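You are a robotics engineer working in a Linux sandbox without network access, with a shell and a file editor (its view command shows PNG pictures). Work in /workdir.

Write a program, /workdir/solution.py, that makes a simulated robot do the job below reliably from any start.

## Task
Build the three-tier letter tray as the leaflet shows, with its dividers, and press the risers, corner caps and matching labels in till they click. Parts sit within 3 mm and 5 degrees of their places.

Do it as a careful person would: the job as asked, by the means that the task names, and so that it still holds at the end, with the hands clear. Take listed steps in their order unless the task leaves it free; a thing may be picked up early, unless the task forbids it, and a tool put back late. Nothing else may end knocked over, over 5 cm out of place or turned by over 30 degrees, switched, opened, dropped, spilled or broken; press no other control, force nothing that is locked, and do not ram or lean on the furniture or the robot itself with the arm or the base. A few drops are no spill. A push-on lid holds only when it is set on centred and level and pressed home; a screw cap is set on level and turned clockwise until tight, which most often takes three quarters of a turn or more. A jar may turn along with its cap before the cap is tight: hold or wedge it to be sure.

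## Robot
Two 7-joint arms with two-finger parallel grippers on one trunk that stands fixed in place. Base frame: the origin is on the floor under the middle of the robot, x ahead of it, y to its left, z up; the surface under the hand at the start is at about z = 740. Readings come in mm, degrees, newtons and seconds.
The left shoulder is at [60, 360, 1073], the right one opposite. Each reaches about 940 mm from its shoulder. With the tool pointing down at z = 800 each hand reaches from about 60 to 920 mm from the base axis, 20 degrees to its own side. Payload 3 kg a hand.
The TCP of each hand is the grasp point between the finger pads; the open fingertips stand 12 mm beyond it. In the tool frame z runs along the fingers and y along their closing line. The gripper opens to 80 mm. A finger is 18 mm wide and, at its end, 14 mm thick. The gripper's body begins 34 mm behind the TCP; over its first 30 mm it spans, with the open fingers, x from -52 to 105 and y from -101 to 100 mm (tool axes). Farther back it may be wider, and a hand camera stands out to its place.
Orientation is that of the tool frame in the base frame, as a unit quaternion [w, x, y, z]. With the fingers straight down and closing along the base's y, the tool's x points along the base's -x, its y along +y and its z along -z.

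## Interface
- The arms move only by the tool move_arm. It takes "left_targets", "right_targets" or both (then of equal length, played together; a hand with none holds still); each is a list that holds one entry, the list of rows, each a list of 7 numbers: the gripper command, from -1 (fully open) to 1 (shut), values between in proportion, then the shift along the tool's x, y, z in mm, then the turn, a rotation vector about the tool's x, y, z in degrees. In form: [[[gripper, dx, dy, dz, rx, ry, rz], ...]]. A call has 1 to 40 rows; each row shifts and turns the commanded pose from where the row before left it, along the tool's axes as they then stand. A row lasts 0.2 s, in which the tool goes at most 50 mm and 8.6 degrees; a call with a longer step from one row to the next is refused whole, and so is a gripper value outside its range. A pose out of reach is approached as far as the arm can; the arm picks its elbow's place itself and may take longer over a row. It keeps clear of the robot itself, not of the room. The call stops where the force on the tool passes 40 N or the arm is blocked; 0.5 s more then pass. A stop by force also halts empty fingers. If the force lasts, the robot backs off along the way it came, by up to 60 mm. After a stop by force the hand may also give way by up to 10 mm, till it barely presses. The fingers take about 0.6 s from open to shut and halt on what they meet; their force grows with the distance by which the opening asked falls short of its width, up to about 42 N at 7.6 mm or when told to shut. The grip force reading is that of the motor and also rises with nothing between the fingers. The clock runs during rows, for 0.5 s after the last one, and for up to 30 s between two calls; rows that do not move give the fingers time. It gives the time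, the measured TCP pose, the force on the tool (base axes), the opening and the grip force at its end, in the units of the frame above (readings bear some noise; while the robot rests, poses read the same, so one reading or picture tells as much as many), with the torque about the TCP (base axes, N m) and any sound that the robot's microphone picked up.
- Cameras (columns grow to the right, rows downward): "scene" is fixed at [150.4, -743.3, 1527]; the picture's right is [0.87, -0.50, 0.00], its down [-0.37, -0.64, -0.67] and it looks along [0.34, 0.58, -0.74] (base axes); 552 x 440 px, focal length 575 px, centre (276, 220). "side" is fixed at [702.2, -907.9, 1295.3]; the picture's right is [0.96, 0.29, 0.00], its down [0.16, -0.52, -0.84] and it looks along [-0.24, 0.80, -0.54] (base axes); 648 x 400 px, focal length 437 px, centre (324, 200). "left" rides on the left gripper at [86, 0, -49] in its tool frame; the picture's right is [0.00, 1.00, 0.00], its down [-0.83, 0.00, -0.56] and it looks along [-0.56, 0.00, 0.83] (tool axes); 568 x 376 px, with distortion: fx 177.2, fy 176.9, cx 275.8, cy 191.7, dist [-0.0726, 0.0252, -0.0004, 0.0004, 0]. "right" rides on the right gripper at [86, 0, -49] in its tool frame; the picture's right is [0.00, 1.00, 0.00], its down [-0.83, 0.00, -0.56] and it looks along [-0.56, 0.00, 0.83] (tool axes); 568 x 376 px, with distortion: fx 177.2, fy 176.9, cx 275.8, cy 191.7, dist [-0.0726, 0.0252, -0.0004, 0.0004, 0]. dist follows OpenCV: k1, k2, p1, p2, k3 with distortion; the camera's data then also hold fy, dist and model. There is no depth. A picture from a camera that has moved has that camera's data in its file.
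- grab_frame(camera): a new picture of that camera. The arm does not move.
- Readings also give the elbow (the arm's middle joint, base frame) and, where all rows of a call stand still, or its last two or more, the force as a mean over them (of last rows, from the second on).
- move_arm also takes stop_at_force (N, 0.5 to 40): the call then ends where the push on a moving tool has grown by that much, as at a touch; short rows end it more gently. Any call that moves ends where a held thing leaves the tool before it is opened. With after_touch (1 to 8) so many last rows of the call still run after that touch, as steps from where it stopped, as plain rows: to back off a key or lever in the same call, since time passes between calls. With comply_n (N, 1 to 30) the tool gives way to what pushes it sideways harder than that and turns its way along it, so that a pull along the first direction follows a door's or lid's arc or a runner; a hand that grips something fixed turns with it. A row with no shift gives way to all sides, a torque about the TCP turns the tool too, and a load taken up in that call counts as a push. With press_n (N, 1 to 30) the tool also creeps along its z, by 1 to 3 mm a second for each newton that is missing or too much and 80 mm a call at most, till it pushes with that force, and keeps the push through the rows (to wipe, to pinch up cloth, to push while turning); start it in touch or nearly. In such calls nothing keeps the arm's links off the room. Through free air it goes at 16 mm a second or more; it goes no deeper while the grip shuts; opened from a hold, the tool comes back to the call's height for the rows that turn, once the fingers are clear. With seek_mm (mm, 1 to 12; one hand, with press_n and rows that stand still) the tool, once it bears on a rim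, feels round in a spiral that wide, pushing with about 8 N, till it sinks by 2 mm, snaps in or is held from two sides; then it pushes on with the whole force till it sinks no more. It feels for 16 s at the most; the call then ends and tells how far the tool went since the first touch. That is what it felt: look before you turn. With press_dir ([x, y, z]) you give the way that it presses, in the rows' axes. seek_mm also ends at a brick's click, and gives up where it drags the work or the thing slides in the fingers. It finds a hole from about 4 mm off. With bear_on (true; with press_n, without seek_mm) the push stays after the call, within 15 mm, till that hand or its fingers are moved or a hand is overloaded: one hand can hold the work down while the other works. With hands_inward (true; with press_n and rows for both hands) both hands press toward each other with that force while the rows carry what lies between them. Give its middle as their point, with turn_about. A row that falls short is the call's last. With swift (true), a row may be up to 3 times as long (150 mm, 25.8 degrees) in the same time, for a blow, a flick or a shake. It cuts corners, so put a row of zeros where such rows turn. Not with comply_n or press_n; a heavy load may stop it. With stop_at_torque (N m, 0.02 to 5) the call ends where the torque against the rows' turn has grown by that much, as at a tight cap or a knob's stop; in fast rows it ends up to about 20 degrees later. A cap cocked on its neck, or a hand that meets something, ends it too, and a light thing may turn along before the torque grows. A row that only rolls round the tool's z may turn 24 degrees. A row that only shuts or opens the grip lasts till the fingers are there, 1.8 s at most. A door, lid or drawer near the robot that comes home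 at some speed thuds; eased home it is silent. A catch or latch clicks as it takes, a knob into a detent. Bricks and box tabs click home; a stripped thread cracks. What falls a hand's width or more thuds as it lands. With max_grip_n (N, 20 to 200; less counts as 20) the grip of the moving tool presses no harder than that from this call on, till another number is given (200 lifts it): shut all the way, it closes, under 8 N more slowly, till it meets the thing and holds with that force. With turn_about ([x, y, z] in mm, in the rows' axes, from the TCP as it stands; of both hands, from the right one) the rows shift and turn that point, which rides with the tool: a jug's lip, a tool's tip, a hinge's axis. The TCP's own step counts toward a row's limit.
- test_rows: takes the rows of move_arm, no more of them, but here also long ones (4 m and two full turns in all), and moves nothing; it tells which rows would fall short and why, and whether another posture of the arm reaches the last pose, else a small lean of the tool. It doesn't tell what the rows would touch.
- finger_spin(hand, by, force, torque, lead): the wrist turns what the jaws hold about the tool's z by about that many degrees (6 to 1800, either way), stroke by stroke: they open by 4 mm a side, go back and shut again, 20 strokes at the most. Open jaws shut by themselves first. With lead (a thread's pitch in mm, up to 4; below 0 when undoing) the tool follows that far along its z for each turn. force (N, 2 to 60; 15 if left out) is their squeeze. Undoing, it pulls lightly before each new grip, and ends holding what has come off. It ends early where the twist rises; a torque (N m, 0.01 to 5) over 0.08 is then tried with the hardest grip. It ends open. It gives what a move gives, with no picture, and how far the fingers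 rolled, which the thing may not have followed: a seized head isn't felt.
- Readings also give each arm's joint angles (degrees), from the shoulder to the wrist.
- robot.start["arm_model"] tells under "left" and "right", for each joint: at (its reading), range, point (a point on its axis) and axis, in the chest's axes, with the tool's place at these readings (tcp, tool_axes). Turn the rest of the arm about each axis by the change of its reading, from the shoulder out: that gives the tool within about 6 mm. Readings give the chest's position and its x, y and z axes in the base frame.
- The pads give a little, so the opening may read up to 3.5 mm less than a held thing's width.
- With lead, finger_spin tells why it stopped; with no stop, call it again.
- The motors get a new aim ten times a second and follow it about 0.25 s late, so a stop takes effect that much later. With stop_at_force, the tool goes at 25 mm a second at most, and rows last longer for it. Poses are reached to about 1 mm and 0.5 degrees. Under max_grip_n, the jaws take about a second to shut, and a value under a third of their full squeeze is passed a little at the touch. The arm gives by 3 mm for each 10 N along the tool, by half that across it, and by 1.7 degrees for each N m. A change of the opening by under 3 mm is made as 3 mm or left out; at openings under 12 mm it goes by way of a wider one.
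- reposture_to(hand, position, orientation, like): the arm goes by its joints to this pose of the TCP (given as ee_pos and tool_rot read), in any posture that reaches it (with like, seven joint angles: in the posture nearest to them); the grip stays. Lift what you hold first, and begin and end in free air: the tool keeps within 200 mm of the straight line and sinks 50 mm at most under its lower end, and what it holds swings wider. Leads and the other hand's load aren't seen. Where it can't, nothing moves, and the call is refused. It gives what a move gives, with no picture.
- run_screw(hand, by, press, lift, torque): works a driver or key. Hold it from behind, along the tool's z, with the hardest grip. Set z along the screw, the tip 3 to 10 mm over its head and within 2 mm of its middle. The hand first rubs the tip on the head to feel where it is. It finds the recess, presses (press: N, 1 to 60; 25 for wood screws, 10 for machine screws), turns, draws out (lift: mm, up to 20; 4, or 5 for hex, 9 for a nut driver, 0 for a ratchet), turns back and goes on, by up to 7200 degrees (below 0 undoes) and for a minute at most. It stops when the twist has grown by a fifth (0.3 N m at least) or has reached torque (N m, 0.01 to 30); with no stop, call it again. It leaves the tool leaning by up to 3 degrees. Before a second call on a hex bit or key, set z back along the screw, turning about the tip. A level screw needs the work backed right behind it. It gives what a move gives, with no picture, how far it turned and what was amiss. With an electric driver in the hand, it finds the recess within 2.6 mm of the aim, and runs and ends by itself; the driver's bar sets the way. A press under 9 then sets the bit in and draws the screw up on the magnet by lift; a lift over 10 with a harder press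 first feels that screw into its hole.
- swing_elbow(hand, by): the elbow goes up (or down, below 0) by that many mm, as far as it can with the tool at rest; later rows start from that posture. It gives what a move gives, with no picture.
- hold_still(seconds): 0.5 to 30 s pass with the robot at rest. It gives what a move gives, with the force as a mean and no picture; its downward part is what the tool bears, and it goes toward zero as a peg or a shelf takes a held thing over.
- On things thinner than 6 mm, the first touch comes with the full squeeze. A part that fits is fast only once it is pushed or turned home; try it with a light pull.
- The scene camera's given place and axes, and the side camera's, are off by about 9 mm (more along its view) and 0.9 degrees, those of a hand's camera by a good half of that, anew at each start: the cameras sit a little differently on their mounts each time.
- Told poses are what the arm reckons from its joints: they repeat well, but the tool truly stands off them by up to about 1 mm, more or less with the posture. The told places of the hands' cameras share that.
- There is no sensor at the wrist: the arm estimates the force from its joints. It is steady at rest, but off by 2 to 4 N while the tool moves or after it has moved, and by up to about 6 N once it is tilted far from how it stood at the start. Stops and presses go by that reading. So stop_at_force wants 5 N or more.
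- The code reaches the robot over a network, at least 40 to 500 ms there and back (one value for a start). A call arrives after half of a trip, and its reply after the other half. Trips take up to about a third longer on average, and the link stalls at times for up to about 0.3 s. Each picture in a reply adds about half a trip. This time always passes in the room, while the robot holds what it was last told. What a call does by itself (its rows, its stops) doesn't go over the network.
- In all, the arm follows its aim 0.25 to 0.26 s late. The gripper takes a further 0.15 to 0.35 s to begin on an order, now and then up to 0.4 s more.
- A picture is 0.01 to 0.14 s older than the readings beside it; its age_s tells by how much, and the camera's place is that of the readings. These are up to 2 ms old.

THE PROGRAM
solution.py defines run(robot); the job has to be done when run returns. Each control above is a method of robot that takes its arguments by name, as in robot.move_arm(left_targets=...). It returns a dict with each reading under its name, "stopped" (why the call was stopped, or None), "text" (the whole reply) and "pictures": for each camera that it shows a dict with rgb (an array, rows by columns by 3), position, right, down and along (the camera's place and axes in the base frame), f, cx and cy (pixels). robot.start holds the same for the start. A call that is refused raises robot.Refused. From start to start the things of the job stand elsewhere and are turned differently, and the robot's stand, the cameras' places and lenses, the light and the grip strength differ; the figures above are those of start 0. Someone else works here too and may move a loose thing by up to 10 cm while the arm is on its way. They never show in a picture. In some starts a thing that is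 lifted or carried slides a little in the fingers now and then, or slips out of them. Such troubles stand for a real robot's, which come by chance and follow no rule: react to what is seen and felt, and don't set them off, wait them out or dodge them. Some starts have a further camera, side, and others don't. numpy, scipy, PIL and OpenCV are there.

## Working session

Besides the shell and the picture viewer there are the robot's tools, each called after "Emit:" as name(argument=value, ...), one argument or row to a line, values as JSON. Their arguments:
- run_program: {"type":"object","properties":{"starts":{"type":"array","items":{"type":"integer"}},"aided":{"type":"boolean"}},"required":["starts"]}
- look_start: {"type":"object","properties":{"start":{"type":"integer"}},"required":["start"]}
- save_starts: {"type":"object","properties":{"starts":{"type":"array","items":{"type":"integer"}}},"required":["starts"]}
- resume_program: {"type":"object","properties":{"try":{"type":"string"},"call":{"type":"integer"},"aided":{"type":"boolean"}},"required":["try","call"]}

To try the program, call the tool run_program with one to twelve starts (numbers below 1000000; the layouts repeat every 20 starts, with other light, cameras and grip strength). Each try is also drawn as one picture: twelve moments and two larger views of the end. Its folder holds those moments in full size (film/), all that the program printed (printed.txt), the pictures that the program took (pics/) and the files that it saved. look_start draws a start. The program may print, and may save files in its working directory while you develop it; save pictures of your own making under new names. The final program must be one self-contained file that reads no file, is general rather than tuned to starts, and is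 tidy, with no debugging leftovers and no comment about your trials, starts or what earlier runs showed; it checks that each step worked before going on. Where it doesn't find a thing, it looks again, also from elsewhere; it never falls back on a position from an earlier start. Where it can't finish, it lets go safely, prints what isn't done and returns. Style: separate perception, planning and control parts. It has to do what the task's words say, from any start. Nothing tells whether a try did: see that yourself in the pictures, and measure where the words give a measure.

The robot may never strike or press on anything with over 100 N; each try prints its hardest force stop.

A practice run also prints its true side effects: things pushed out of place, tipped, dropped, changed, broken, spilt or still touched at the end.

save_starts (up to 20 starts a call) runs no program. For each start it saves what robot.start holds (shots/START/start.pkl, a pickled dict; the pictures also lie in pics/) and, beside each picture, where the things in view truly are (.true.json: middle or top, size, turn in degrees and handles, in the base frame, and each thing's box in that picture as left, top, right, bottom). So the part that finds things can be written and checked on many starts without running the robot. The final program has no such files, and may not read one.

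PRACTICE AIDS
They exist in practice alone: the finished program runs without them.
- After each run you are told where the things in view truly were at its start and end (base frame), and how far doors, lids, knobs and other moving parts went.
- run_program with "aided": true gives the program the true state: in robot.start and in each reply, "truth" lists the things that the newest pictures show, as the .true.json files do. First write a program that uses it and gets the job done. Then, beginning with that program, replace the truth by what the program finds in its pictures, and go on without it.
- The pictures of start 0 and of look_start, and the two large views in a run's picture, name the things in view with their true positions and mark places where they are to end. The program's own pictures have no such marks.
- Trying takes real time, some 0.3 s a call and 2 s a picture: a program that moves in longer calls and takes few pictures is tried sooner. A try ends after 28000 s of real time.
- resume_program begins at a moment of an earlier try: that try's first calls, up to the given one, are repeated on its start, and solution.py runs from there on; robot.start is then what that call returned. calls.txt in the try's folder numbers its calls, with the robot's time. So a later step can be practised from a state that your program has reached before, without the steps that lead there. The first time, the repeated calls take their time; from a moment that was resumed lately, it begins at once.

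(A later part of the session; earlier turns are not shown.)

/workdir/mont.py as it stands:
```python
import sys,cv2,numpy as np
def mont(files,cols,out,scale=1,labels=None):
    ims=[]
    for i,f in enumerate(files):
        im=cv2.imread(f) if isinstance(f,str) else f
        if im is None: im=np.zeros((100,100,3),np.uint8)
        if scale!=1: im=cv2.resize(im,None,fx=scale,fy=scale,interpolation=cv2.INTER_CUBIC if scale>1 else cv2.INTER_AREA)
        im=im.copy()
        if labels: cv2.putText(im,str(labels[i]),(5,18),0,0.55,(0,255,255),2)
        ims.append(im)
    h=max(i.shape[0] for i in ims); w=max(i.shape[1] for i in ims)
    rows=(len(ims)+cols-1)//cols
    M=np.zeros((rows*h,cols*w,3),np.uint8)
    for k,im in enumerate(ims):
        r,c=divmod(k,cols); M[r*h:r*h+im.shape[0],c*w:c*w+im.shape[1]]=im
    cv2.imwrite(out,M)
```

```bash
cd /workdir && cat src/50_control.py src/55_lookout.py
```

```text
# ========================================================================= control

GIVE = 0.3                  # mm that the arm gives for each newton


class Arm:
    """One arm with its gripper and camera. Every move is reckoned from where the tool was last measured."""

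    def __init__(self, body, side, start):
        self.body, self.side = body, side
        self.read(start)
        self.asked_opening = self.opening
        self.mount = NOMINAL_MOUNT
        self.camera_offset = start["pictures"][side]["position"] - (self.tool @ NOMINAL_MOUNT)[:3, 3]
        self.hold = None
        self.level = None           # how the tool is turned when what it holds would rest on a table
        self.clicked = False

    @property
    def pose(self):
        """What the hand holds has the arm for its parent."""
        return self.tool

    def read(self, reply):
        w, x, y, z = reply[self.side + "_tool_rot"]
        self.tool = pose(reply[self.side + "_ee_pos"])
        self.tool[:3, :3] = Rotation.from_quat([x, y, z, w]).as_matrix()
        self.force = np.array(reply[self.side + "_force"])
        self.opening = reply[self.side + "_opening"]

    def _rows(self, poses):
        command = float(np.clip(1 - self.asked_opening / 40, -1, 1))
        return [[command, *map(float, untwist(inv(a) @ b))] for a, b in zip([self.tool] + poses, poses)]

    def _play(self, poses, **options):
        """Send the poses as rows; give whether a force cut them short."""
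        rows = self._rows(poses)
        for first in range(0, len(rows), 40):
            reply = self.body.call("move_arm", **{self.side + "_targets": [rows[first:first + 40]]}, **options)
            self.clicked |= any(sound in (reply.get("heard") or "") for sound in ("snap", "click"))
            if "left the tool" in (reply["stopped"] or ""):
                raise Trouble("the part slipped out of the fingers")
            if "out of reach" in reply["text"]:
                raise OutOfReach(f"the {self.side} arm fell short")
            if reply["stopped"]:
                return True
        return False

    def can_follow(self, stops):
        rows = self._rows(between(self.side, [self.tool, *stops], 200.0, 40.0))
        return "fall short" not in self.body.call("test_rows", **{self.side + "_targets": [rows[:40]]})["text"]

    def move(self, *stops, step=45.0, **options):
        """Go through free air."""
        poses = between(self.side, [self.tool, *stops], step)
        if self._play(poses + poses[-1:], **options):
            raise Trouble(f"the {self.side} hand met something")

    def reposture(self, goal, like):
        x, y, z, w = Rotation.from_matrix(goal[:3, :3]).as_quat()
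        self.body.call("reposture_to", hand=self.side, position=goal[:3, 3].tolist(), orientation=[w, x, y, z], like=like)

    def settle_at(self, goal, tolerance):
        """Come down to a pose in small steps, each of which makes up for what the last one fell short."""
        self.move(raised(goal, 4), step=5.0, stop_at_force=10)
        for height in (2.5, 1.5, 0.7, 0, 0.7, 0, 0.7, 0):
            self.move(raised(goal, height))
            if height < 1 and norm(difference(goal, self.tool)[:2]) < tolerance:
                break

    def touch(self, depth):
        """Creep down by at most depth; give whether something stopped the tool."""
        return self._play(between(self.side, [self.tool, raised(self.tool, -depth)], 1.0), stop_at_force=5.0)

    def press(self, force):
        """Push straight down and ease off again."""
        self._play([self.tool] * 10, press_n=force, press_dir=(-self.tool[2, :3]).tolist())
        self.ease_off()

    def ease_off(self, more=0.0):
        self._play([raised(self.tool, 0.9 * GIVE * max(self.force[2], 0) + more)] * 2)

    def grip(self, opening):
        self.asked_opening = opening
        self._play([self.tool])

    def look(self):
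        picture = self.body.call("grab_frame", camera=self.side)["pictures"][self.side]
        return View(picture, self.opening, self.mount, self.camera_offset)


class Body:
    """Both arms, moved so that they keep clear of the scene and of each other."""

    def __init__(self, robot, scene):
        self.robot, self.scene = robot, scene
        self.arms = {side: Arm(self, side, robot.start) for side in SIDES}

    def call(self, control, **arguments):
        try:
            reply = getattr(self.robot, control)(**arguments)
        except self.robot.Refused as refusal:
            raise Trouble(f"{control} was refused: {refusal}") from refusal
        for arm in self.arms.values():
            if arm.side + "_ee_pos" in reply:
                arm.read(reply)
        return reply

    def load(self, arm):
        return next((thing for thing in self.scene.things if thing.parent is arm), None)

    def check_loads(self):
        """Note it if a hand has lost what it held."""
        for arm in self.arms.values():
            part = self.load(arm)
            if part and arm.opening < 0.4 * min(arm.hold.width, 7):
                part.attach(None)
                part.pose = levelled(part.pose, TABLE_Z)
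                part.sure = False

    def obstacles(self, arm):
        return Obstacles([(thing.shape, thing.pose) for thing in self.scene.things if thing.root.parent is not arm])

    def travel(self, arm, goal):
        load = self.load(arm)
        arm.move(*self.obstacles(arm).route(arm.side, arm.tool, goal, max(arm.opening, arm.asked_opening),
                                            load and (load.shape, load.local)))

    def stand_aside(self, arm):
        """Leave the middle of the table. An empty hand goes back to its easiest posture; a load stays over the table."""
        side = SIDES[arm.side]
        if self.load(arm):
            self.travel(arm, shifted(arm.tool, (450, 400 * side, 1000) - arm.tool[:3, 3]))
            return
        rest = tool_pose((390, 610 * side, 1050), 35 * side)
        if norm(difference(rest, arm.tool)) > 10:
            clear = backed_off(arm.tool, 120 * (norm(lean(arm.tool)) > 30))
            with contextlib.suppress(OutOfReach):
                arm.move(clear, at_height(clear, max(1000, clear[2, 3])), rest)
            arm.reposture(rest, [-35, -20, 0, 143, 0, 57, 0])

    def free(self, side):
        """Get the other arm out of the way of this one."""
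        self.stand_aside(self.arms[OPPOSITE[side]])
        return self.arms[side]

    def can_do(self, part, plan):
        """Whether the arms, standing aside, can follow a plan."""
        def over(tool):
            return at_height(tool, max(tool[2, 3] + 60, 950))

        arm, grasp, goal = self.arms[plan.side], part.pose @ plan.hold.tool, plan.goal @ plan.hold.tool
        if not arm.can_follow([at_height(grasp, arm.tool[2, 3]), grasp, over(grasp), over(goal), goal]):
            return False
        if plan.second is None:
            return True
        taking = plan.goal @ plan.second.tool
        return self.arms[OPPOSITE[plan.side]].can_follow([backed_off(taking, 150), taking])


# ====================================================================== looking about

# Where a camera looks from: x, y (to the arm's own side), z, the tool's yaw (likewise) and the opening.
TOUR = [(470, 450, 1060, 0, 80), (430, 230, 1060, 0, 30), (490, 90, 1050, -90, 80),
        (540, 190, 990, 0, 50), (350, 190, 990, 0, 80)]
SECOND_TOUR = [(380, 400, 1000, -30, 80), (560, 370, 1000, 20, 50), (450, 290, 970, -90, 80),
               (560, 60, 1010, -20, 80), (370, 30, 1010, -40, 30)]


class Lookout:
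    """Takes the hands' cameras where they are needed and keeps the scene up to date."""

    def __init__(self, body):
        self.body, self.scene = body, body.scene

    def view_from(self, arm, tool):
        self.body.travel(arm, self.body.obstacles(arm).clear_height(arm.side, tool, 80))
        arm.move(arm.tool)
        return arm.look()

    def free_arms(self):
        return [arm for arm in self.body.arms.values() if not self.body.load(arm)]

    def tour(self, stops):
        """Views of the whole table, by side."""
        views = {}
        for arm in self.free_arms():
            self.body.free(arm.side)
            side, views[arm.side] = SIDES[arm.side], []
            for x, y, z, yaw, arm.asked_opening in stops:
                views[arm.side].append(self.view_from(arm, viewpoint((x, y * side, z), yaw * side)))
        return views

    def overlook(self, point):
        """Three views of the table round a point."""
        arm = self.body.free(min(self.free_arms(), key=lambda a: norm(shoulder(a.side) - point)).side)
        arm.asked_opening, side = 80, SIDES[arm.side]
        return [self.view_from(arm, viewpoint((np.clip(point[0] + dx, 350, 560),
                                               side * np.clip(side * point[1] + dy, -150, 480), z), yaw * side))
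                for dx, dy, z, yaw in ((-50, -40, 1060, 0), (20, 60, 1040, -80), (50, -20, 1020, -20))]

    def survey(self):
        """Calibrate the cameras and find everything."""
        for arm in self.body.arms.values():
            self.body.stand_aside(arm)
        views = {side: [] for side in SIDES}
        for stops in (TOUR, SECOND_TOUR):
            for side, new in self.tour(stops).items():
                if not views[side]:
                    self.body.arms[side].mount, _ = find_mount(new)
                views[side] += new
            self.take_stock(views)
            if not self.scene.missing():
                break
        for name in self.scene.missing():
            if INVENTORY[name][0] not in SMALL:
                raise Lost(f"the {name} is not to be found")
        self.scene.bare = bare_spots(self.scene, views["left"] + views["right"])

    def take_stock(self, views):
        scene, everywhere = self.scene, views["left"] + views["right"]
        for _ in range(2):
            if len(scene.all("tray") + scene.all("rack")) < 5:
                find_trays(scene, everywhere)
                find_racks(scene, everywhere)
                for side, arm in self.body.arms.items():
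                    arm.mount, _ = calibrate_on(scene, views[side])
        for rack in scene.all("rack"):
            find_rack_contents(scene, rack, everywhere)
        if scene.all("rack") and not scene.all("leaflet"):
            find_leaflet(scene, everywhere)
        find_caps(scene, everywhere)
        for cap in scene.strays():
            if not cap.sure and not self.inspect(cap):
                scene.things.remove(cap)

    def widening_views(self, point):
        """Views of the place round a point, then of the whole table, then of the whole table from elsewhere."""
        yield self.overlook(point)
        for stops in (TOUR, SECOND_TOUR):
            yield sum(self.tour(stops).values(), [])

    def relocate(self, thing):
        """Find a tray or a rack again that is no longer where it was."""
        thing.sure = any(find_moved(self.scene, thing, views) for views in self.widening_views(thing.middle))
        if not thing.sure:
            raise Lost(f"the {thing.name} is not to be found")

    def inspect(self, part):
        """Look at a small part from close by; give whether it is there, and note how it rests."""
        def reachable(side, tool):
            return self.body.arms[side].can_follow([at_height(tool, max(tool[2, 3], 980)), tool])

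        views = []
        for side, tool in close_viewpoints(self.scene, part, reachable):
            arm = self.body.free(side)
            arm.asked_opening = 80
            views.append(self.view_from(arm, tool))
        if not views:
            part.sure = False
        elif part.parent is not None:
            refit(self.scene, part.parent, views)
            part.sure = all(stands_at(self.scene, part.shape, part.pose, [view]) for view in views)
        else:
            merit, where = (fit_cap if part.shape is CAP else fit_fallen)(self.scene, part, views)
            part.sure = merit > (0.6 if part.shape is CAP else 0.5)
            if part.sure:
                part.pose = where
        return part.sure

    def look_for(self, name, last, step):
        """Find a small part, last seen near a point, and add it to the scene. It may also have dropped into a seat."""
        scene, tried = self.scene, []
        part = Thing(name, INVENTORY[name][0], SELF)
        for width, views in enumerate(self.widening_views(last)):
            self.check_stands(views)
            seats = [(rack, seat) for rack in scene.all("rack") for shape, seat in empty_seats(scene, rack)
                     if shape is part.shape] + [(scene[step.tray], raised(step.seat, 1))] * (step.name == name)
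            seats = [(stand, seat) for stand, seat in seats
                     if (width == 2 or norm((stand.pose @ seat)[:2, 3] - last[:2]) < 25)
                     and stands_at(scene, part.shape, stand.pose @ seat, views, 0.3)]
            for stand, where in seats + [(None, where) for where in likely_places(scene, part, views)[:3]]:
                part.attach(stand, where)
                if all(norm(part.middle - point) > 25 for parent, point in tried if parent is stand):
                    tried.append((stand, part.middle))
                    with contextlib.suppress(OutOfReach):
                        if self.inspect(part):
                            return scene.things.append(part)

    def check_stands(self, views):
        """Bring the poses of the trays and racks that these views show up to date."""
        for thing in self.scene.all("tray") + self.scene.all("rack"):
            if not any(t.parent is thing for t in self.scene.all("tray")):
                near = best_views(views, thing.shape, thing.pose, 2)
                if near and near[0].sees(apply(thing.pose, thing.shape.wires[::9])).mean() > 0.7:
                    if not refit(self.scene, thing, near):
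                        find_moved(self.scene, thing, near)

    def catch_up(self, step):
        """Look again for whatever is not sure to be where it was, the large things first, and for what the step lacks."""
        for thing in sorted(self.scene.things, key=lambda thing: thing.shape in SMALL):
            if not thing.sure and thing.shape in SMALL:
                self.scene.things.remove(thing)
                self.look_for(thing.name, thing.middle, step)
            elif not thing.sure:
                self.relocate(thing)
        if not self.scene.spare(step.name):
            self.look_for(step.name, np.array([*TABLE_MIDDLE, TABLE_Z]), step)
        if not self.scene.spare(step.name):
            raise Lost(f"the {step.name} is not to be found")

    def confirm(self, arm, part):
        """Look at a part from just over its hold; give whether it is there, and bring its pose up to date."""
        view = arm.look()
        if part.shape is CAP and part.parent is None:
            rest = min(CAP_RESTS, key=lambda tilt: abs(tilt - tilt_of(part.pose)))
            merit, where = fit_cap(self.scene, part, [view], [rest])
            part.sure = merit > max(0.65, fit_cap(self.scene, part, [view])[0] - 0.06)
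            if part.sure:
                part.pose = where
        elif part.parent is None:
            part.sure = refit(self.scene, part, [view])
        elif refit(self.scene, part.parent, [view]):
            part.sure = stands_at(self.scene, part.shape, part.pose, [view], 0.3)
        else:
            part.parent.sure = False
            return False
        return part.sure
```

```bash
cd /workdir && cat src/60_job.py; cat build.sh resume.sh; cat dev/hook.py dev/drops.py; cat ed.py
```

```text
# ============================================================================= job

ATTEMPTS = 10
# How far each part goes down from first touching its seat, and how hard it is pressed till it clicks.
SINKS = {RISER: RISER_PIN, CAP: CAP_PIN, LABEL: POCKET_TOP - POCKET_FLOOR, DIVIDER: TRAY_HEIGHT - TRAY_FLOOR,
         TRAY: RISER_TOP - RISER_BODY, RIBBED_TRAY: RISER_TOP - RISER_BODY}
PRESSES = {RISER: (21, 25, 29), CAP: (12, 18, 24), LABEL: (18, 23, 28)}
# Where to try next, along the tool's x and y, when a part lands beside its hole.
PECKS = [(0, 0), (0, 0), (0.7, 0), (-0.7, 0), (0, 0.6), (0, -0.6), (1.4, 0), (-1.4, 0),
         (0.7, 0.8), (-0.7, -0.8), (0.7, -0.8), (-0.7, 0.8), (2.3, 0), (-2.3, 0)]


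class Job:
    def __init__(self, robot):
        self.scene = Scene()
        self.body = Body(robot, self.scene)
        self.lookout = Lookout(self.body)
        self.steps = list(STEPS)

    # ------------------------------------------------------------ taking and letting go

    def choose(self, part, plans):
        """The first of the plans that the arms can follow."""
        for arm in self.body.arms.values():
            self.body.stand_aside(arm)
        return next((plan for plan in itertools.islice(plans, 15) if self.body.can_do(part, plan)), None)

    def close_on(self, arm, part, hold):
        """Shut the jaws on a part, which they centre and square between them."""
        arm.grip(0)
        if abs(arm.opening - hold.width) > hold.slack:
            arm.grip(hold.opening)
            part.sure = False
            raise Trouble(f"the fingers missed the {part.name}")
        off = untwist(inv(arm.tool) @ part.pose @ hold.tool)
        part.attach(arm, twist(off * (1, 0, 1, 0, 1, 0)) @ inv(hold.tool))
        arm.hold, arm.level = hold, hold.tool if hold.from_top else arm.tool

    def steady(self, arm, cap):
        """Stop a cap that spins on the spot by pinching it for a moment."""
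        head = apply(cap.pose, (0, 0, 5))
        pinch = tool_pose((*head[:2], self.scene.floor_under(head) + 3 + FINGER_TIP), heading(arm.tool))
        if np.isfinite(Obstacles(self.scene.apart_from(cap)).cost(arm.side, pinch, 34)):
            arm.asked_opening, cap.sure = 34, False
            arm.move(raised(pinch, 25))
            arm.settle_at(pinch, 1.0)
            for opening in (0, 22, 34):
                arm.grip(opening)
            arm.move(raised(pinch, 25), step=8.0)

    def pick(self, part, plan):
        """Take a part up as planned; give the arm that holds it."""
        arm, planned = self.body.arms[plan.side], part.pose @ plan.hold.tool
        arm.asked_opening = plan.hold.opening
        self.body.travel(arm, raised(planned, 60 if part.shape in TRAYS else 25))
        if not self.lookout.confirm(arm, part):
            raise Trouble(f"the {part.name} is not where it was")
        moved = difference(part.pose @ plan.hold.tool, planned)
        if part.shape is CAP and norm(moved[3:]) > 15:
            self.steady(arm, part)
        if norm(moved[:3]) > 10 or norm(moved[3:]) > 15:
            raise Trouble(f"the {part.name} has moved")
        arm.settle_at(part.pose @ plan.hold.tool, 0.5)
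        if part.shape in (LABEL, DIVIDER) and not plan.hold.from_top and arm.touch(4):
            arm.ease_off(0.2)
        self.close_on(arm, part, plan.hold)
        arm.move(raised(arm.tool, 12), step=4.0)
        return arm

    def hand_over(self, giver, part, plan):
        """Turn a part up and pass it to the other hand; give that arm."""
        taker = self.body.arms[OPPOSITE[giver.side]]
        self.body.travel(giver, plan.goal @ inv(part.local))
        if not refit_held(self.scene, part, giver.look()):
            raise Trouble(f"the {part.name} is awry in the fingers")
        taker.asked_opening = plan.second.opening
        grasp = part.pose @ plan.second.tool
        self.body.travel(taker, backed_off(grasp, 150))
        taker.move(backed_off(grasp, 20), step=20.0)
        view = taker.look()
        fit, where = fit_in_hand(part, part.pose, view, [(fingers(round(giver.opening)), giver.tool)], (1, 1, 1, 1, 1, 1))
        if fit.score > 0.5:
            part.pose = at_likely_distance(part, where, view)
        grasp = part.pose @ plan.second.tool
        taker.move(backed_off(grasp, 2), step=4.0, stop_at_force=10)
        for distance in (1, 0):
            taker.move(backed_off(grasp, distance))
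        self.close_on(taker, part, plan.second)
        giver.grip(plan.hold.opening)
        giver.move(backed_off(giver.tool, 30), step=5.0)
        self.body.stand_aside(giver)
        return taker

    def let_go(self, arm):
        arm.grip(arm.hold.opening)
        arm.move(raised(arm.tool, 30), step=8.0)

    def set_down(self, arm, part, goal):
        self.body.travel(arm, raised(goal @ inv(part.local), 15))
        if arm.touch(25):
            arm.ease_off()
        part.attach(None)
        part.sure = False
        self.let_go(arm)
        if part.shape in SMALL:
            self.lookout.inspect(part)

    # ------------------------------------------------------------ seating

    def look_at_seat(self, arm, part, tray, seat, height):
        """Hold a part over its seat and see where both are."""
        for _ in range(3):
            tool = raised(tray.pose @ seat, height) @ inv(part.local)
            if part.shape in TRAYS:                 # aside, or it would hide the risers
                tool = tool @ pose((0, 55 * np.sign(part.local[1, 3]), 0))
            elif part.shape is DIVIDER:             # aside, or its end would merge with the wall
                tool = shifted(tool, 16 * pose(yaw=heading(tool))[:3, 0])
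            self.body.travel(arm, tool)
            view = arm.look()
            if not refit_held(self.scene, part, view):
                raise Trouble(f"the {part.name} is awry in the fingers")
            if refit(self.scene, tray, [view], reach=5):
                return
            self.lookout.relocate(tray)
            self.body.free(arm.side)
        raise Trouble(f"the {tray.name} does not show under the {part.name}")

    def insert(self, arm, part, tray, seat):
        """Bring the held part into a seat of a tray and press it home."""
        held = arm.hold._replace(tool=inv(part.local))
        _, where = best_seating(self.body.obstacles(arm), arm.side, part.shape, held, tray.pose @ seat)
        if where is None:
            raise Trouble(f"there is no way to seat the {part.name}")
        seat, sink = inv(tray.pose) @ where, SINKS[part.shape]

        def tool_at(height):
            return raised(tray.pose @ seat, height) @ inv(part.local)

        for count, peck in enumerate(PECKS):
            self.look_at_seat(arm, part, tray, seat, sink + (15 if count else 32))
            arm.move(tool_at(sink + 14))
            aside = pose(yaw=heading(arm.tool))[:3, :2] @ peck * (3 if part.shape in TRAYS else 1)
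            arm.settle_at(shifted(tool_at(sink + 1), aside), 0.25)
            if self.push_home(arm, part, (tray.pose @ seat)[2, 3], 12 if count < 6 else 17):
                break
            arm.move(raised(arm.tool, (tool_at(sink + 12) - arm.tool)[2, 3]), step=5.0)
        else:
            raise Trouble(f"the {part.name} does not find its seat")
        part.attach(tray, seat)
        part.fitted = True
        self.let_go(arm)
        refit(self.scene, tray, [arm.look()])

    def push_home(self, arm, part, seat_z, force):
        """Lower a part that is just over its seat; give whether it went home. Only a part that has sunk is pressed hard."""
        def height():
            return part.pose[2, 3] - seat_z

        arm.clicked, sink = False, SINKS[part.shape]
        if not arm.touch(sink + 7):
            raise Trouble(f"the {part.name} met nothing where its seat should be")
        if part.shape not in PRESSES:
            arm.press(8)
            return height() < (6 if part.shape in TRAYS else 3)
        if height() > 3 and not arm.clicked:
            arm.press(force)
        for force in PRESSES[part.shape]:
            if height() < 3.5 and not arm.clicked:
                arm.press(force)
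        error = height() - (sink - 1.0)
        if height() > 3.5 and abs(error) > 0.7 and not arm.clicked:
            # It rests on the rim, which tells how far from the camera it really is.
            sight = part.pose[:3, 3] - (arm.tool @ arm.mount)[:3, 3]
            part.pose = shifted(part.pose, -np.clip(error, -4, 4) * sight / min(sight[2], -50))
        return arm.clicked

    # ------------------------------------------------------------ the steps

    def shift(self, part):
        """Move a part to where there is more room, if it can be taken at all."""
        plan = self.choose(part, shifting_plans(self.scene, part, self.steps))
        if plan:
            self.set_down(self.pick(part, plan), part, plan.goal)
            self.lookout.catch_up(self.steps[0])

    def make_room(self):
        """Move the parts that cannot be taken to their seats from where they are, now or when the stack has grown."""
        for part in list(self.scene.things):
            if part.shape in SMALL and not part.fitted and (part.shape is not RISER or part.parent is None):
                if not any(seating_plans(*foreseen(self.scene, part, self.steps))):
                    self.shift(part)

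    def fetch(self, seat):
        """Take up a part for the next step; give the arm that holds it ready, and the part."""
        parts = taking_order(self.scene, self.steps)
        for part in parts:
            plan = self.choose(part, seating_plans(self.scene, part, seat))
            if plan:
                arm = self.pick(part, plan)
                return (self.hand_over(arm, part, plan) if plan.second else arm), part
        self.shift(parts[0])
        raise Trouble(f"no {parts[0].name} could be taken from where it was")

    def clear_hands(self):
        """Bring both hands out of the way, and set down what they still hold."""
        self.body.check_loads()
        for arm in self.lookout.free_arms():
            self.body.stand_aside(arm)
        for arm in self.body.arms.values():
            part = self.body.load(arm)
            if part:
                turned, hold = arm.level @ part.local, arm.hold._replace(tool=inv(part.local))
                _, goal = best_setting_down(self.body.obstacles(arm), arm.side, hold,
                                            itertools.islice(resting_places(self.scene, part, turned), 80))
                if goal is None:
                    self.body.stand_aside(arm)
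                    goal = resting(part.shape, part.pose, part.middle[:2], self.scene.floor_under(part.middle))
                self.set_down(arm, part, goal)
                self.body.stand_aside(arm)

    def do(self, step):
        tray = self.scene[step.tray]
        for _ in range(ATTEMPTS):
            try:
                self.clear_hands()
                self.lookout.catch_up(step)
                self.make_room()
                arm, part = self.fetch(tray.pose @ step.seat)
                return self.insert(arm, part, tray, step.seat)
            except Trouble as trouble:
                print(f"{step.name}: {trouble}")
        raise Lost(f"the {step.name} could not be fitted")

    def build(self):
        self.lookout.survey()
        while self.steps:
            self.do(self.steps[0])
            self.steps.pop(0)


def run(robot):
    job = Job(robot)
    try:
        job.build()
    except (Trouble, Lost) as trouble:
        print(f"Not finished, because {trouble}. Left to fit:", ", ".join(step.name for step in job.steps))
    for _ in range(2):
        with contextlib.suppress(Trouble, Lost):
            job.clear_hands()
#!/bin/bash
cd /workdir; cat src/*.py "$@" > solution.py; cat src/*.py > lib.py
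#!/bin/bash
# usage: resume.sh runs/NNN_startS CALL [extra files] : builds solution.py that continues from the saved state
cd /workdir; f=$1/state$(printf %04d $2).pkl; shift; shift
python - "$f" <<'PY' > /tmp/resume_part.py
import sys,base64
print("\nimport base64\n_STATE = pickle.loads(base64.b64decode('%s'))"%base64.b64encode(open(sys.argv[1],'rb').read()).decode())
print("_init3 = Job.__init__\ndef _init4(self, robot):\n    robot.start.setdefault('pictures', {})\n    for s in SIDES: robot.start['pictures'].setdefault(s, {'position': np.zeros(3)})\n    _init3(self, robot); load_state(self, _STATE)\nJob.__init__ = _init4\nLookout.survey = lambda self: None")
PY
./build.sh dev/hook.py /tmp/resume_part.py "$@"


import pickle, time, sys, traceback, os
np.set_printoptions(precision=2, suppress=True, linewidth=200)
JOB, CALLS, CUR = [], [0], {}
def dump_scene(scene):
    return [(t.name, t.pose, scene.things.index(t.parent) if t.parent in scene.things else None, t.row) for t in scene.things]
def say(*a): print(f'[{CALLS[0]}]', *a, file=open('log.txt', 'a'))
def wrap_(owner, name):
    def deco(new):
        old = owner[name] if isinstance(owner, dict) else getattr(owner, name)
        f = lambda *a, **k: new(old, *a, **k)
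        if isinstance(owner, dict): owner[name] = f
        else: setattr(owner, name, f)
    return deco
G = globals()
@wrap_(Body, 'call')
def _(old, self, n, **k):
    CALLS[0] += 1; rep = old(self, n, **k)
    if 'truth' in rep: CUR['truth'] = rep['truth']
    if n == 'grab_frame':
        arm = self.arms[k['camera']]
        by = [f.name for f in traceback.extract_stack() if f.name not in ('<lambda>', '_')][-6:]
        pickle.dump(dict(pic=rep['pictures'][arm.side], open=arm.opening, mount=arm.mount, offset=arm.camera_offset, side=arm.side, call=CALLS[0], scene=dump_scene(self.scene), truth=rep.get('truth'), by=by), open(f'v{CALLS[0]:04d}.pkl', 'wb'))
    elif n == 'test_rows':
        if 'short' in rep['text']: say('  test', rep['text'][:200])
    else:
        print(CALLS[0], n, *[np.round(np.r_[rep[h + '_ee_pos'], rep[h + '_joint angles']]).astype(int).tolist() for h in SIDES if h + '_ee_pos' in rep], file=open('joints.txt', 'a'))
        extra = [l for l in rep['text'].split('\n') if l and not l.startswith(('stops so', 'left_', 'right_', 'time_s', 'chest', 'left joints', 'right joints', 'truth'))]
        if extra and not (k.get('stop_at_force') == 5.0 and len(extra) == 1 and 'stopped' in extra[0]): say('  #', str(extra)[:260])
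    return rep
@wrap_(Job, '__init__')
def _(old, self, robot): JOB[:] = [self]; old(self, robot)
@wrap_(Trouble, '__init__')
def _(old, self, *a): say('TROUBLE', *a); old(self, *a)
@wrap_(Lost, '__init__')
def _(old, self, *a): say('TROUBLE LOST', *a); old(self, *a)
@wrap_(G, 'locate')
def _(old, *a, **k): CUR['fit'] = old(*a, **k); return CUR['fit']
@wrap_(G, 'refit')
def _(old, scene, thing, *a, **k):
    p = thing.pose; r = old(scene, thing, *a, **k); f = CUR['fit']; say('  refit', thing.name, difference(thing.pose, p), f'{f.score:.2f} {f.support:.0f}'); return r
@wrap_(G, 'fit_in_hand')
def _(old, part, *a): r = old(part, *a); CUR.setdefault('hand', []).append(r[0]); say('  inhand', part.name, difference(r[1], part.pose), f'{r[0].score:.2f} {r[0].support:.0f}') if len(a[2]) == 1 else 0; return r
@wrap_(G, 'refit_held')
def _(old, scene, part, view):
    CUR['hand'] = []; p = part.local; r = old(scene, part, view); f = CUR['hand'][0]; say('  held', part.name, difference(part.local, p), f'{f.score:.2f} {f.support:.0f} {max(f.score for f in CUR["hand"]):.2f}', r); return r
@wrap_(G, 'fit_cap')
def _(old, *a): r = old(*a); say('  cap', round(r[0], 2), r[1][:3, 3], 'tilt', round(tilt_of(r[1])), 'yaw', round(yaw_of(r[1] @ pitched(-tilt_of(r[1]))))); return r
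@wrap_(G, 'fit_fallen')
def _(old, scene, part, *a): r = old(scene, part, *a); say('  fallen', part.name, round(r[0], 2), apply(r[1], part.shape.middle), 'z', r[1][:3, 2], 'x', r[1][:3, 0]); return r
@wrap_(G, 'likely_places')
def _(old, scene, part, *a): r = old(scene, part, *a); say('  likely', [apply(w, part.shape.middle).round().tolist() for w in r[:4]]); return r
@wrap_(Job, 'pick')
def _(old, self, part, plan):
    p, g = part.pose, part.pose @ plan.hold.tool
    say('PICK', part.name, p[:3, 3].round(), plan.side, 'hd', round(heading(g)), 'lean', round(norm(lean(g))), 'w', plan.hold.width, 'cost', round(plan.cost, 1), 'HANDOVER' * bool(plan.second), 'cpu', round(time.process_time()))
    return old(self, part, plan)
@wrap_(Job, 'close_on')
def _(old, self, arm, part, hold):
    e = untwist(inv(part.pose @ hold.tool) @ arm.tool)[:3]
    CUR['e'] = e; return old(self, arm, part, hold)
@wrap_(Arm, 'grip')
def _(old, self, w): old(self, w); say('  closed', self.opening, CUR.get('e')) if w == 0 else 0
@wrap_(Job, 'set_down')
def _(old, self, arm, part, goal): say('SETDOWN', part.name, goal[:3, 3].round()); return old(self, arm, part, goal)
@wrap_(Job, 'insert')
def _(old, self, arm, part, tray, seat):
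    CUR.update(part=part, tray=tray, seat=seat)
    try: r = old(self, arm, part, tray, seat); say('DONE', part.name); return r
    finally: CUR.pop('part')
def off(arm):
    return pose(yaw=heading(arm.tool))[:3, :3].T @ (CUR['part'].pose[:3, 3] - (CUR['tray'].pose @ CUR['seat'])[:3, 3]) if 'part' in CUR else arm.tool[:3, 3]
@wrap_(Arm, 'touch')
def _(old, self, *a): b = off(self); r = old(self, *a); say('  touch', b, '->', off(self), 'lean', round(norm(lean(self.tool))), r); return r
@wrap_(Arm, 'press')
def _(old, self, *a): old(self, *a); say('  press', a, self.clicked, off(self))
def save_state(job):
    T = job.scene.things
    st = dict(things=[(t.name, t.local, T.index(t.parent) if t.parent in T else None, t.row, t.fitted, t.sure) for t in T], bare=job.scene.bare, steps=len(job.steps),
              arms={s: (a.mount, a.camera_offset, a.asked_opening) for s, a in job.body.arms.items()}, call=CALLS[0])
    pickle.dump(st, open(f'state{CALLS[0]:04d}.pkl', 'wb'))
def load_scene(scene, st):
    for n, local, par, row, fitted, sure in st['things']:
        t = scene.add(n, local); t.row, t.fitted, t.sure = row, fitted, sure
    for t, e in zip(scene.things, st['things']): t.parent = None if e[2] is None else scene.things[e[2]]
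    scene.bare = st['bare']; return scene
def load_state(job, st):
    load_scene(job.scene, st); job.steps = STEPS[len(STEPS) - st['steps']:]
    for s, a in job.body.arms.items(): a.mount, a.camera_offset, a.asked_opening = st['arms'][s]
    CALLS[0] = st['call']
@wrap_(Lookout, 'catch_up')
def _(old, self, step): save_state(JOB[0]); return old(self, step)

def print(*a, file=None, _p=print): _p(*a, file=file) if file or str(a[0]).startswith('Not fin') else None

# dev only: let go of parts on purpose during a carry, to practise recovery
DROP = dict(riser=0.2, label=0.4, cap=0.3, divider=0.4, tray=0.0)
@wrap_(Job, '__init__')
def _(old, self, robot):
    old(self, robot); CUR['rng'] = np.random.default_rng(int(abs(robot.start['pictures']['left']['rgb'].astype(int).sum())) + globals().get('SALT', 0)); CUR['dropped'] = set()
@wrap_(Job, 'pick')
def _(old, self, part, plan):
    CUR['drop'] = len(self.steps) not in CUR['dropped'] and CUR['rng'].random() < DROP[part.name.split()[-1]]
    CUR['dropped'].add(len(self.steps)); return old(self, part, plan)
@wrap_(Body, 'travel')
def _(old, self, arm, goal):
    load = self.load(arm)
    if not (load and CUR.get('drop')): return old(self, arm, goal)
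    CUR['drop'] = False
    poses = between(arm.side, [arm.tool, *self.obstacles(arm).route(arm.side, arm.tool, goal, arm.opening, (load.shape, load.local))], 45.0)
    k = int(CUR['rng'].integers(1, len(poses))); poses = (poses + poses[-1:] * 3)[:k + 2]
    rows = arm._rows(poses)
    for r in rows[k - 1:]: r[0] = 1 - (arm.hold.width + 14) / 40
    for first in range(0, len(rows), 40): self.call('move_arm', **{arm.side + '_targets': [rows[first:first + 40]]})
    say('TROUBLE DROP', load.name, poses[k][:3, 3].round())
    arm.move(raised(arm.tool, 30)); arm.grip(0); raise Trouble('let go on purpose')
@wrap_(Job, 'do')
def _(old, self, step):
    try: old(self, step)
    except Lost:
        if 'tray' in step.name: raise
        say('TROUBLE SKIP', step.name)
        for p in [p for p in self.scene.strays() if p.name == step.name][:1]: self.scene.things.remove(p)
def sub(p,*pairs):
    s=open(p).read()
    for a,b in pairs:
        assert s.count(a)==1,(p,a,s.count(a))
        s=s.replace(a,b)
    open(p,'w').write(s)
def cut(p,a,b,new):
    s=open(p).read(); i=s.index(a); j=s.index(b,i) if b else len(s); open(p,'w').write(s[:i]+new+s[j:])
G,V,S,P,C,L,J=('/workdir/src/'+n+'.py' for n in ('10_geometry','20_vision','30_scene','40_planning','50_control','55_lookout','60_job'))
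```

```bash
cd /workdir; ls runs | tail -30; grep -l "slipped" runs/*/log.txt; cat lg.py
```

```text
019_start12
019_start13
019_start14
019_start15
019_start16
019_start17
019_start7
019_start9
020_start7
021_start1
021_start6
021_start9
022_start0
022_start10
022_start18
022_start19
022_start2
022_start3
022_start4
022_start5
022_start6
022_start8
023_start0
023_start10
023_start12
023_start14
023_start16
023_start4
023_start7
023_start8
runs/021_start6/log.txt
runs/022_start19/log.txt
runs/022_start6/log.txt
runs/022_start8/log.txt
import sys,re
# compact log: one line per pick; -q leaves out plain successes
quiet='-q' in sys.argv
def out(line):
    if line and not (quiet and '!!' not in line and 'HAND' not in line and 'SETD' not in line and line.count(' t')<3): print(line[:420])
for d in sys.argv[1:]:
    if d=='-q': continue
    print('==',d); line=''; last=None; n=0
    for l in open(d+'/log.txt'):
        c,r=re.match(r'\[(\d+)\] (.*)',l.rstrip()).groups() if l.startswith('[') else ('',l)
        r=r.strip()
        if r.startswith('PICK'):
            m=re.match(r'PICK (.*?) \[.*?\] (\w)\w+ hd (\S+) lean (\S+) w (\S+) cost (\S+) (\w*) ?cpu',r); out(line); last=None
            line=f'[{c}] {m[1]} {m[2]} l{m[4]} w{float(m[5]):.0f} {m[7][:4]}'
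        elif r.startswith('touch'):
            z=re.findall(r'\[(.*?)\]',r); line+=' t%.1f'%float(z[1].split()[2])
        elif r.startswith('press'):
            m=re.match(r'press \((\d+),\) (\w+) \[(.*?)\]',r); line+=' p%s%.1f'%('*' if m[2]=='True' else ':',float(m[3].split()[2]))
        elif r.startswith('TROUBLE'):
            t=re.sub(r'the (\w+ label|riser|cap|divider) |no (\w+ label|riser|cap|divider) ',lambda m:'' if m[1] else 'no ',r[8:]).replace('could be taken from where it was','plan').replace(' ','_')
            if t!=last and 'purpose' not in t and 'SKIP' not in t: line+=f' !![{c}]'+re.sub('_+','_',t)
            last=t
        elif r.startswith('fallen'): m=re.search(r'(\d\.\d+) \[(.*?)\]',r); line+=' F%s@%s'%(m[1],','.join(str(round(float(x))) for x in m[2].split()))
        elif r.startswith('SETDOWN'): line+=' SETDOWN'
        elif r.startswith('DONE'): line+=' OK'
    out(line)
```

```bash
cd /workdir && cat dbg.py sh.py top.py pk.py
```

```text
from lib import *
import pickle
from mont import mont
np.set_printoptions(precision=2,suppress=True,linewidth=170)
def load(f): return pickle.load(open(f,'rb'))
def draw(view,matches,sc=3,crop=None):
    im=cv2.resize(np.ascontiguousarray(view.image.astype(np.uint8)[:,:,::-1]),None,fx=sc,fy=sc,interpolation=cv2.INTER_CUBIC)
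    for m in matches:
        for p,o,c in zip(m.pixel,m.offset,m.contrast):
            cv2.circle(im,tuple(np.round(((p+.5)*sc-.5)*16).astype(int)),14,(0,255,0) if abs(o)<.7 and c>6 else (255,0,255),-1,cv2.LINE_AA,4)
    if crop=='auto':
        p=np.vstack([m.pixel for m in matches]);lo=np.maximum(p.min(0)-10,0);hi=p.max(0)+10;crop=(*lo.astype(int),*hi.astype(int))
    if crop: im=im[int(crop[1]*sc):int(crop[3]*sc),int(crop[0]*sc):int(crop[2]*sc)]
    return im
def V(r): return View(r['pic'],r['open'],r['mount'],r['offset'])
def crop_at(v,p,r=30,sc=4,matches=()):
    px=v.project(np.array(p,float)).astype(int); x0,y0=np.clip(px-r,0,(568-2*r,376-2*r))
    return draw(v,matches,sc,(x0,y0,x0+2*r,y0+2*r))
def scene_of(L):
    sc=Scene()
    for n,p,par,row in L: t=sc.add(n,p); t.row=row
    for t,(n,p,par,row) in zip(sc.things,L):
        if par is not None: t.attach(sc.things[par])
    return sc
def state_scene(f):
    st=load(f); scene=Scene()
    for n, local, par, row, fitted, sure in st['things']:
        t = scene.add(n, local); t.row, t.fitted, t.sure = row, fitted, sure
    for t, e in zip(scene.things, st['things']): t.parent = None if e[2] is None else scene.things[e[2]]
    scene.bare = st['bare']; return scene, STEPS[len(STEPS) - st['steps']:]
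# sh.py [-r radius] [-s scale] run/start:call[:name or x,y,z] ... -> v/a.png, the believed scene drawn on the left
from dbg import *
import sys,glob
a=sys.argv[1:]; R,SC,COLS=60,3,2
while a[0].startswith('-'):
    k,x=a[:2]; a=a[2:]
    if k=='-r': R=int(x)
    if k=='-s': SC=int(x)
    if k=='-c': COLS=int(x)
ims=[]
for spec in a:
    d,c,*w=spec.split(':'); d='runs/'+d.replace('/','_start')
    f=min(glob.glob(d+'/v*.pkl'),key=lambda f:abs(int(f[-8:-4])-int(c))); r=load(f); sc=scene_of(r['scene']); v=V(r)
    if w and w[0][0].isdigit(): p=np.array(eval(w[0]),float)
    elif w and w[0]!='all': p=min(sc.all(w[0].replace('_',' ')),key=lambda t:norm(t.middle-v.tool[:3,3])).middle
    else: p=v.tool[:3,3]
    ms=[match_group(v,[(t.shape,t.pose)],sc.apart_from(t),2) for t in sc.things]
    if w and w[0]=='all': ims.append(draw(v,ms,SC))
    else: ims.append(np.hstack([crop_at(v,p,R,SC,ms),crop_at(v,p,R,SC)]))
while len(ims)%COLS and len(ims)>1: ims.append(ims[0]*0)
cv2.imwrite('v/a.png',np.vstack([np.hstack(ims[k:k+COLS]) for k in range(0,len(ims),COLS)]))
# top.py statefile... -> v/a.png : plan view of believed scenes (x up, y left)
from dbg import *
import sys,glob
def plan(scene,sc=0.55,extra=()):
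    W,H=int(1100*sc),int(520*sc); im=np.full((H,W,3),255,np.uint8)
    px=lambda p:np.c_[(550-p[:,1])*sc,(760-p[:,0])*sc].astype(int)
    col={TRAY:(150,150,0),RIBBED_TRAY:(0,150,150),RACK:(90,90,90),RISER:(0,0,0),CAP:(0,60,200),LABEL:(255,0,0),DIVIDER:(0,160,0),LEAFLET:(200,200,200)}
    for b in scene.bare: cv2.circle(im,tuple(px(np.array([b]))[0]),1,(220,255,220),-1)
    for s,p in [(t.shape,t.pose) for t in scene.things]+list(extra):
        for q in px(apply(p,s.wires)): cv2.circle(im,tuple(q),0 if s in (RACK,LEAFLET)+TRAYS else 1,col.get(s,(255,0,255)),-1)
    return im
if __name__=='__main__':
    ims=[]
    for a in sys.argv[1:]:
        d,*c=a.split(':'); d='runs/'+d.replace('/','_start'); fs=sorted(glob.glob(d+'/state*.pkl'))
        f=min(fs,key=lambda f:abs(int(f[-8:-4])-int(c[0]))) if c else fs[-1]
        im=plan(state_scene(f)[0]); cv2.putText(im,a,(4,14),0,0.5,(0,0,0)); ims.append(im)
    while len(ims)%2 and len(ims)>1: ims.append(ims[0]*0)
    cv2.imwrite('v/a.png',np.vstack([np.hstack(ims[k:k+2]) for k in range(0,len(ims),2)]))
# pk.py runs... : insertions that needed more than one touch, and counts
import sys,re,collections,numpy as np
cnt=collections.defaultdict(list)
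for d in sys.argv[1:]:
    cur=None
    for l in open(d+'/log.txt'):
        m=re.search(r'PICK (.*?) \[.*?\] (\w)\w+ hd (\S+) lean (\S+) w (\S+)',l)
        if m: cur=(m[1],m[2],m[4],m[5]); T=[]
        m=re.search(r'touch \[(.*?)\] -> \[(.*?)\]',l)
        if m and cur:
            a,b=np.array(m[1].split(),float),np.array(m[2].split(),float)
            if abs(a[0])<50: T.append(f'({b[0]:.1f},{b[1]:.1f})>{b[2]:.1f}')
        if 'DONE' in l:
            k=cur[0].split()[-1]; cnt[k].append(len(T))
            if len(T)>1 and k!='divider': print(d[5:],*cur,*T[:7])
for k,v in cnt.items(): print(k,len(v),sorted(collections.Counter(v).items()))
```

```bash
cd /workdir && grep -h -B6 -A1 "left the tool" runs/0{14,18,19,21,22,23}*/log.txt | grep -E "PICK|left the tool" | cut -c1-230; grep -c "left the tool" runs/0*/log.txt | grep -v ":0"; grep -c "left the tool" runs/*/calls.txt | grep -v ":0"
```

```text
[188]   # ['stopped in row 4 (left hand): the held thing left the tool; the commanded pose is now the measured one']
[188] TROUBLE orange tray the left arm was stopped: stopped in row 4 (left hand): the held thing left the tool; the commanded pose is now the measured one
[608]   # ['heard: thud', 'stopped in row 15 (left hand): the held thing left the tool; the commanded pose is now the measured one']
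[581] PICK cream tray [ 433. -374.  740.] right hd 164 lean 0 w 2.8 cost 1.1  cpu 140
[591]   # ['stopped in row 5 (right hand): the held thing left the tool; the commanded pose is now the measured one']
[506] PICK cream label [400. 277. 746.] left hd 0 lean 0 w 4.1 cost 3.6  cpu 207
[516]   # ['heard: thud', 'stopped in row 9 (left hand): the held thing left the tool; the commanded pose is now the measured one']
[419] PICK cream label [399. 229. 746.] left hd 1 lean 0 w 4.1 cost 0.1  cpu 123
[433]   # ['heard: thud', 'stopped in row 8 (left hand): the held thing left the tool; the commanded pose is now the measured one']
[98] PICK cap [661. -72. 752.] right hd 0 lean 12 w 16.7 cost 23.3  cpu 54
[107]   # ['stopped in row 18 (right hand): the held thing left the tool; the commanded pose is now the measured one']
runs/019_start13/log.txt:2
runs/019_start7/log.txt:1
runs/021_start6/log.txt:1
runs/022_start19/log.txt:1
runs/022_start6/log.txt:1
runs/022_start8/log.txt:1grep: runs/014*/log.txt: No such file or directory
```

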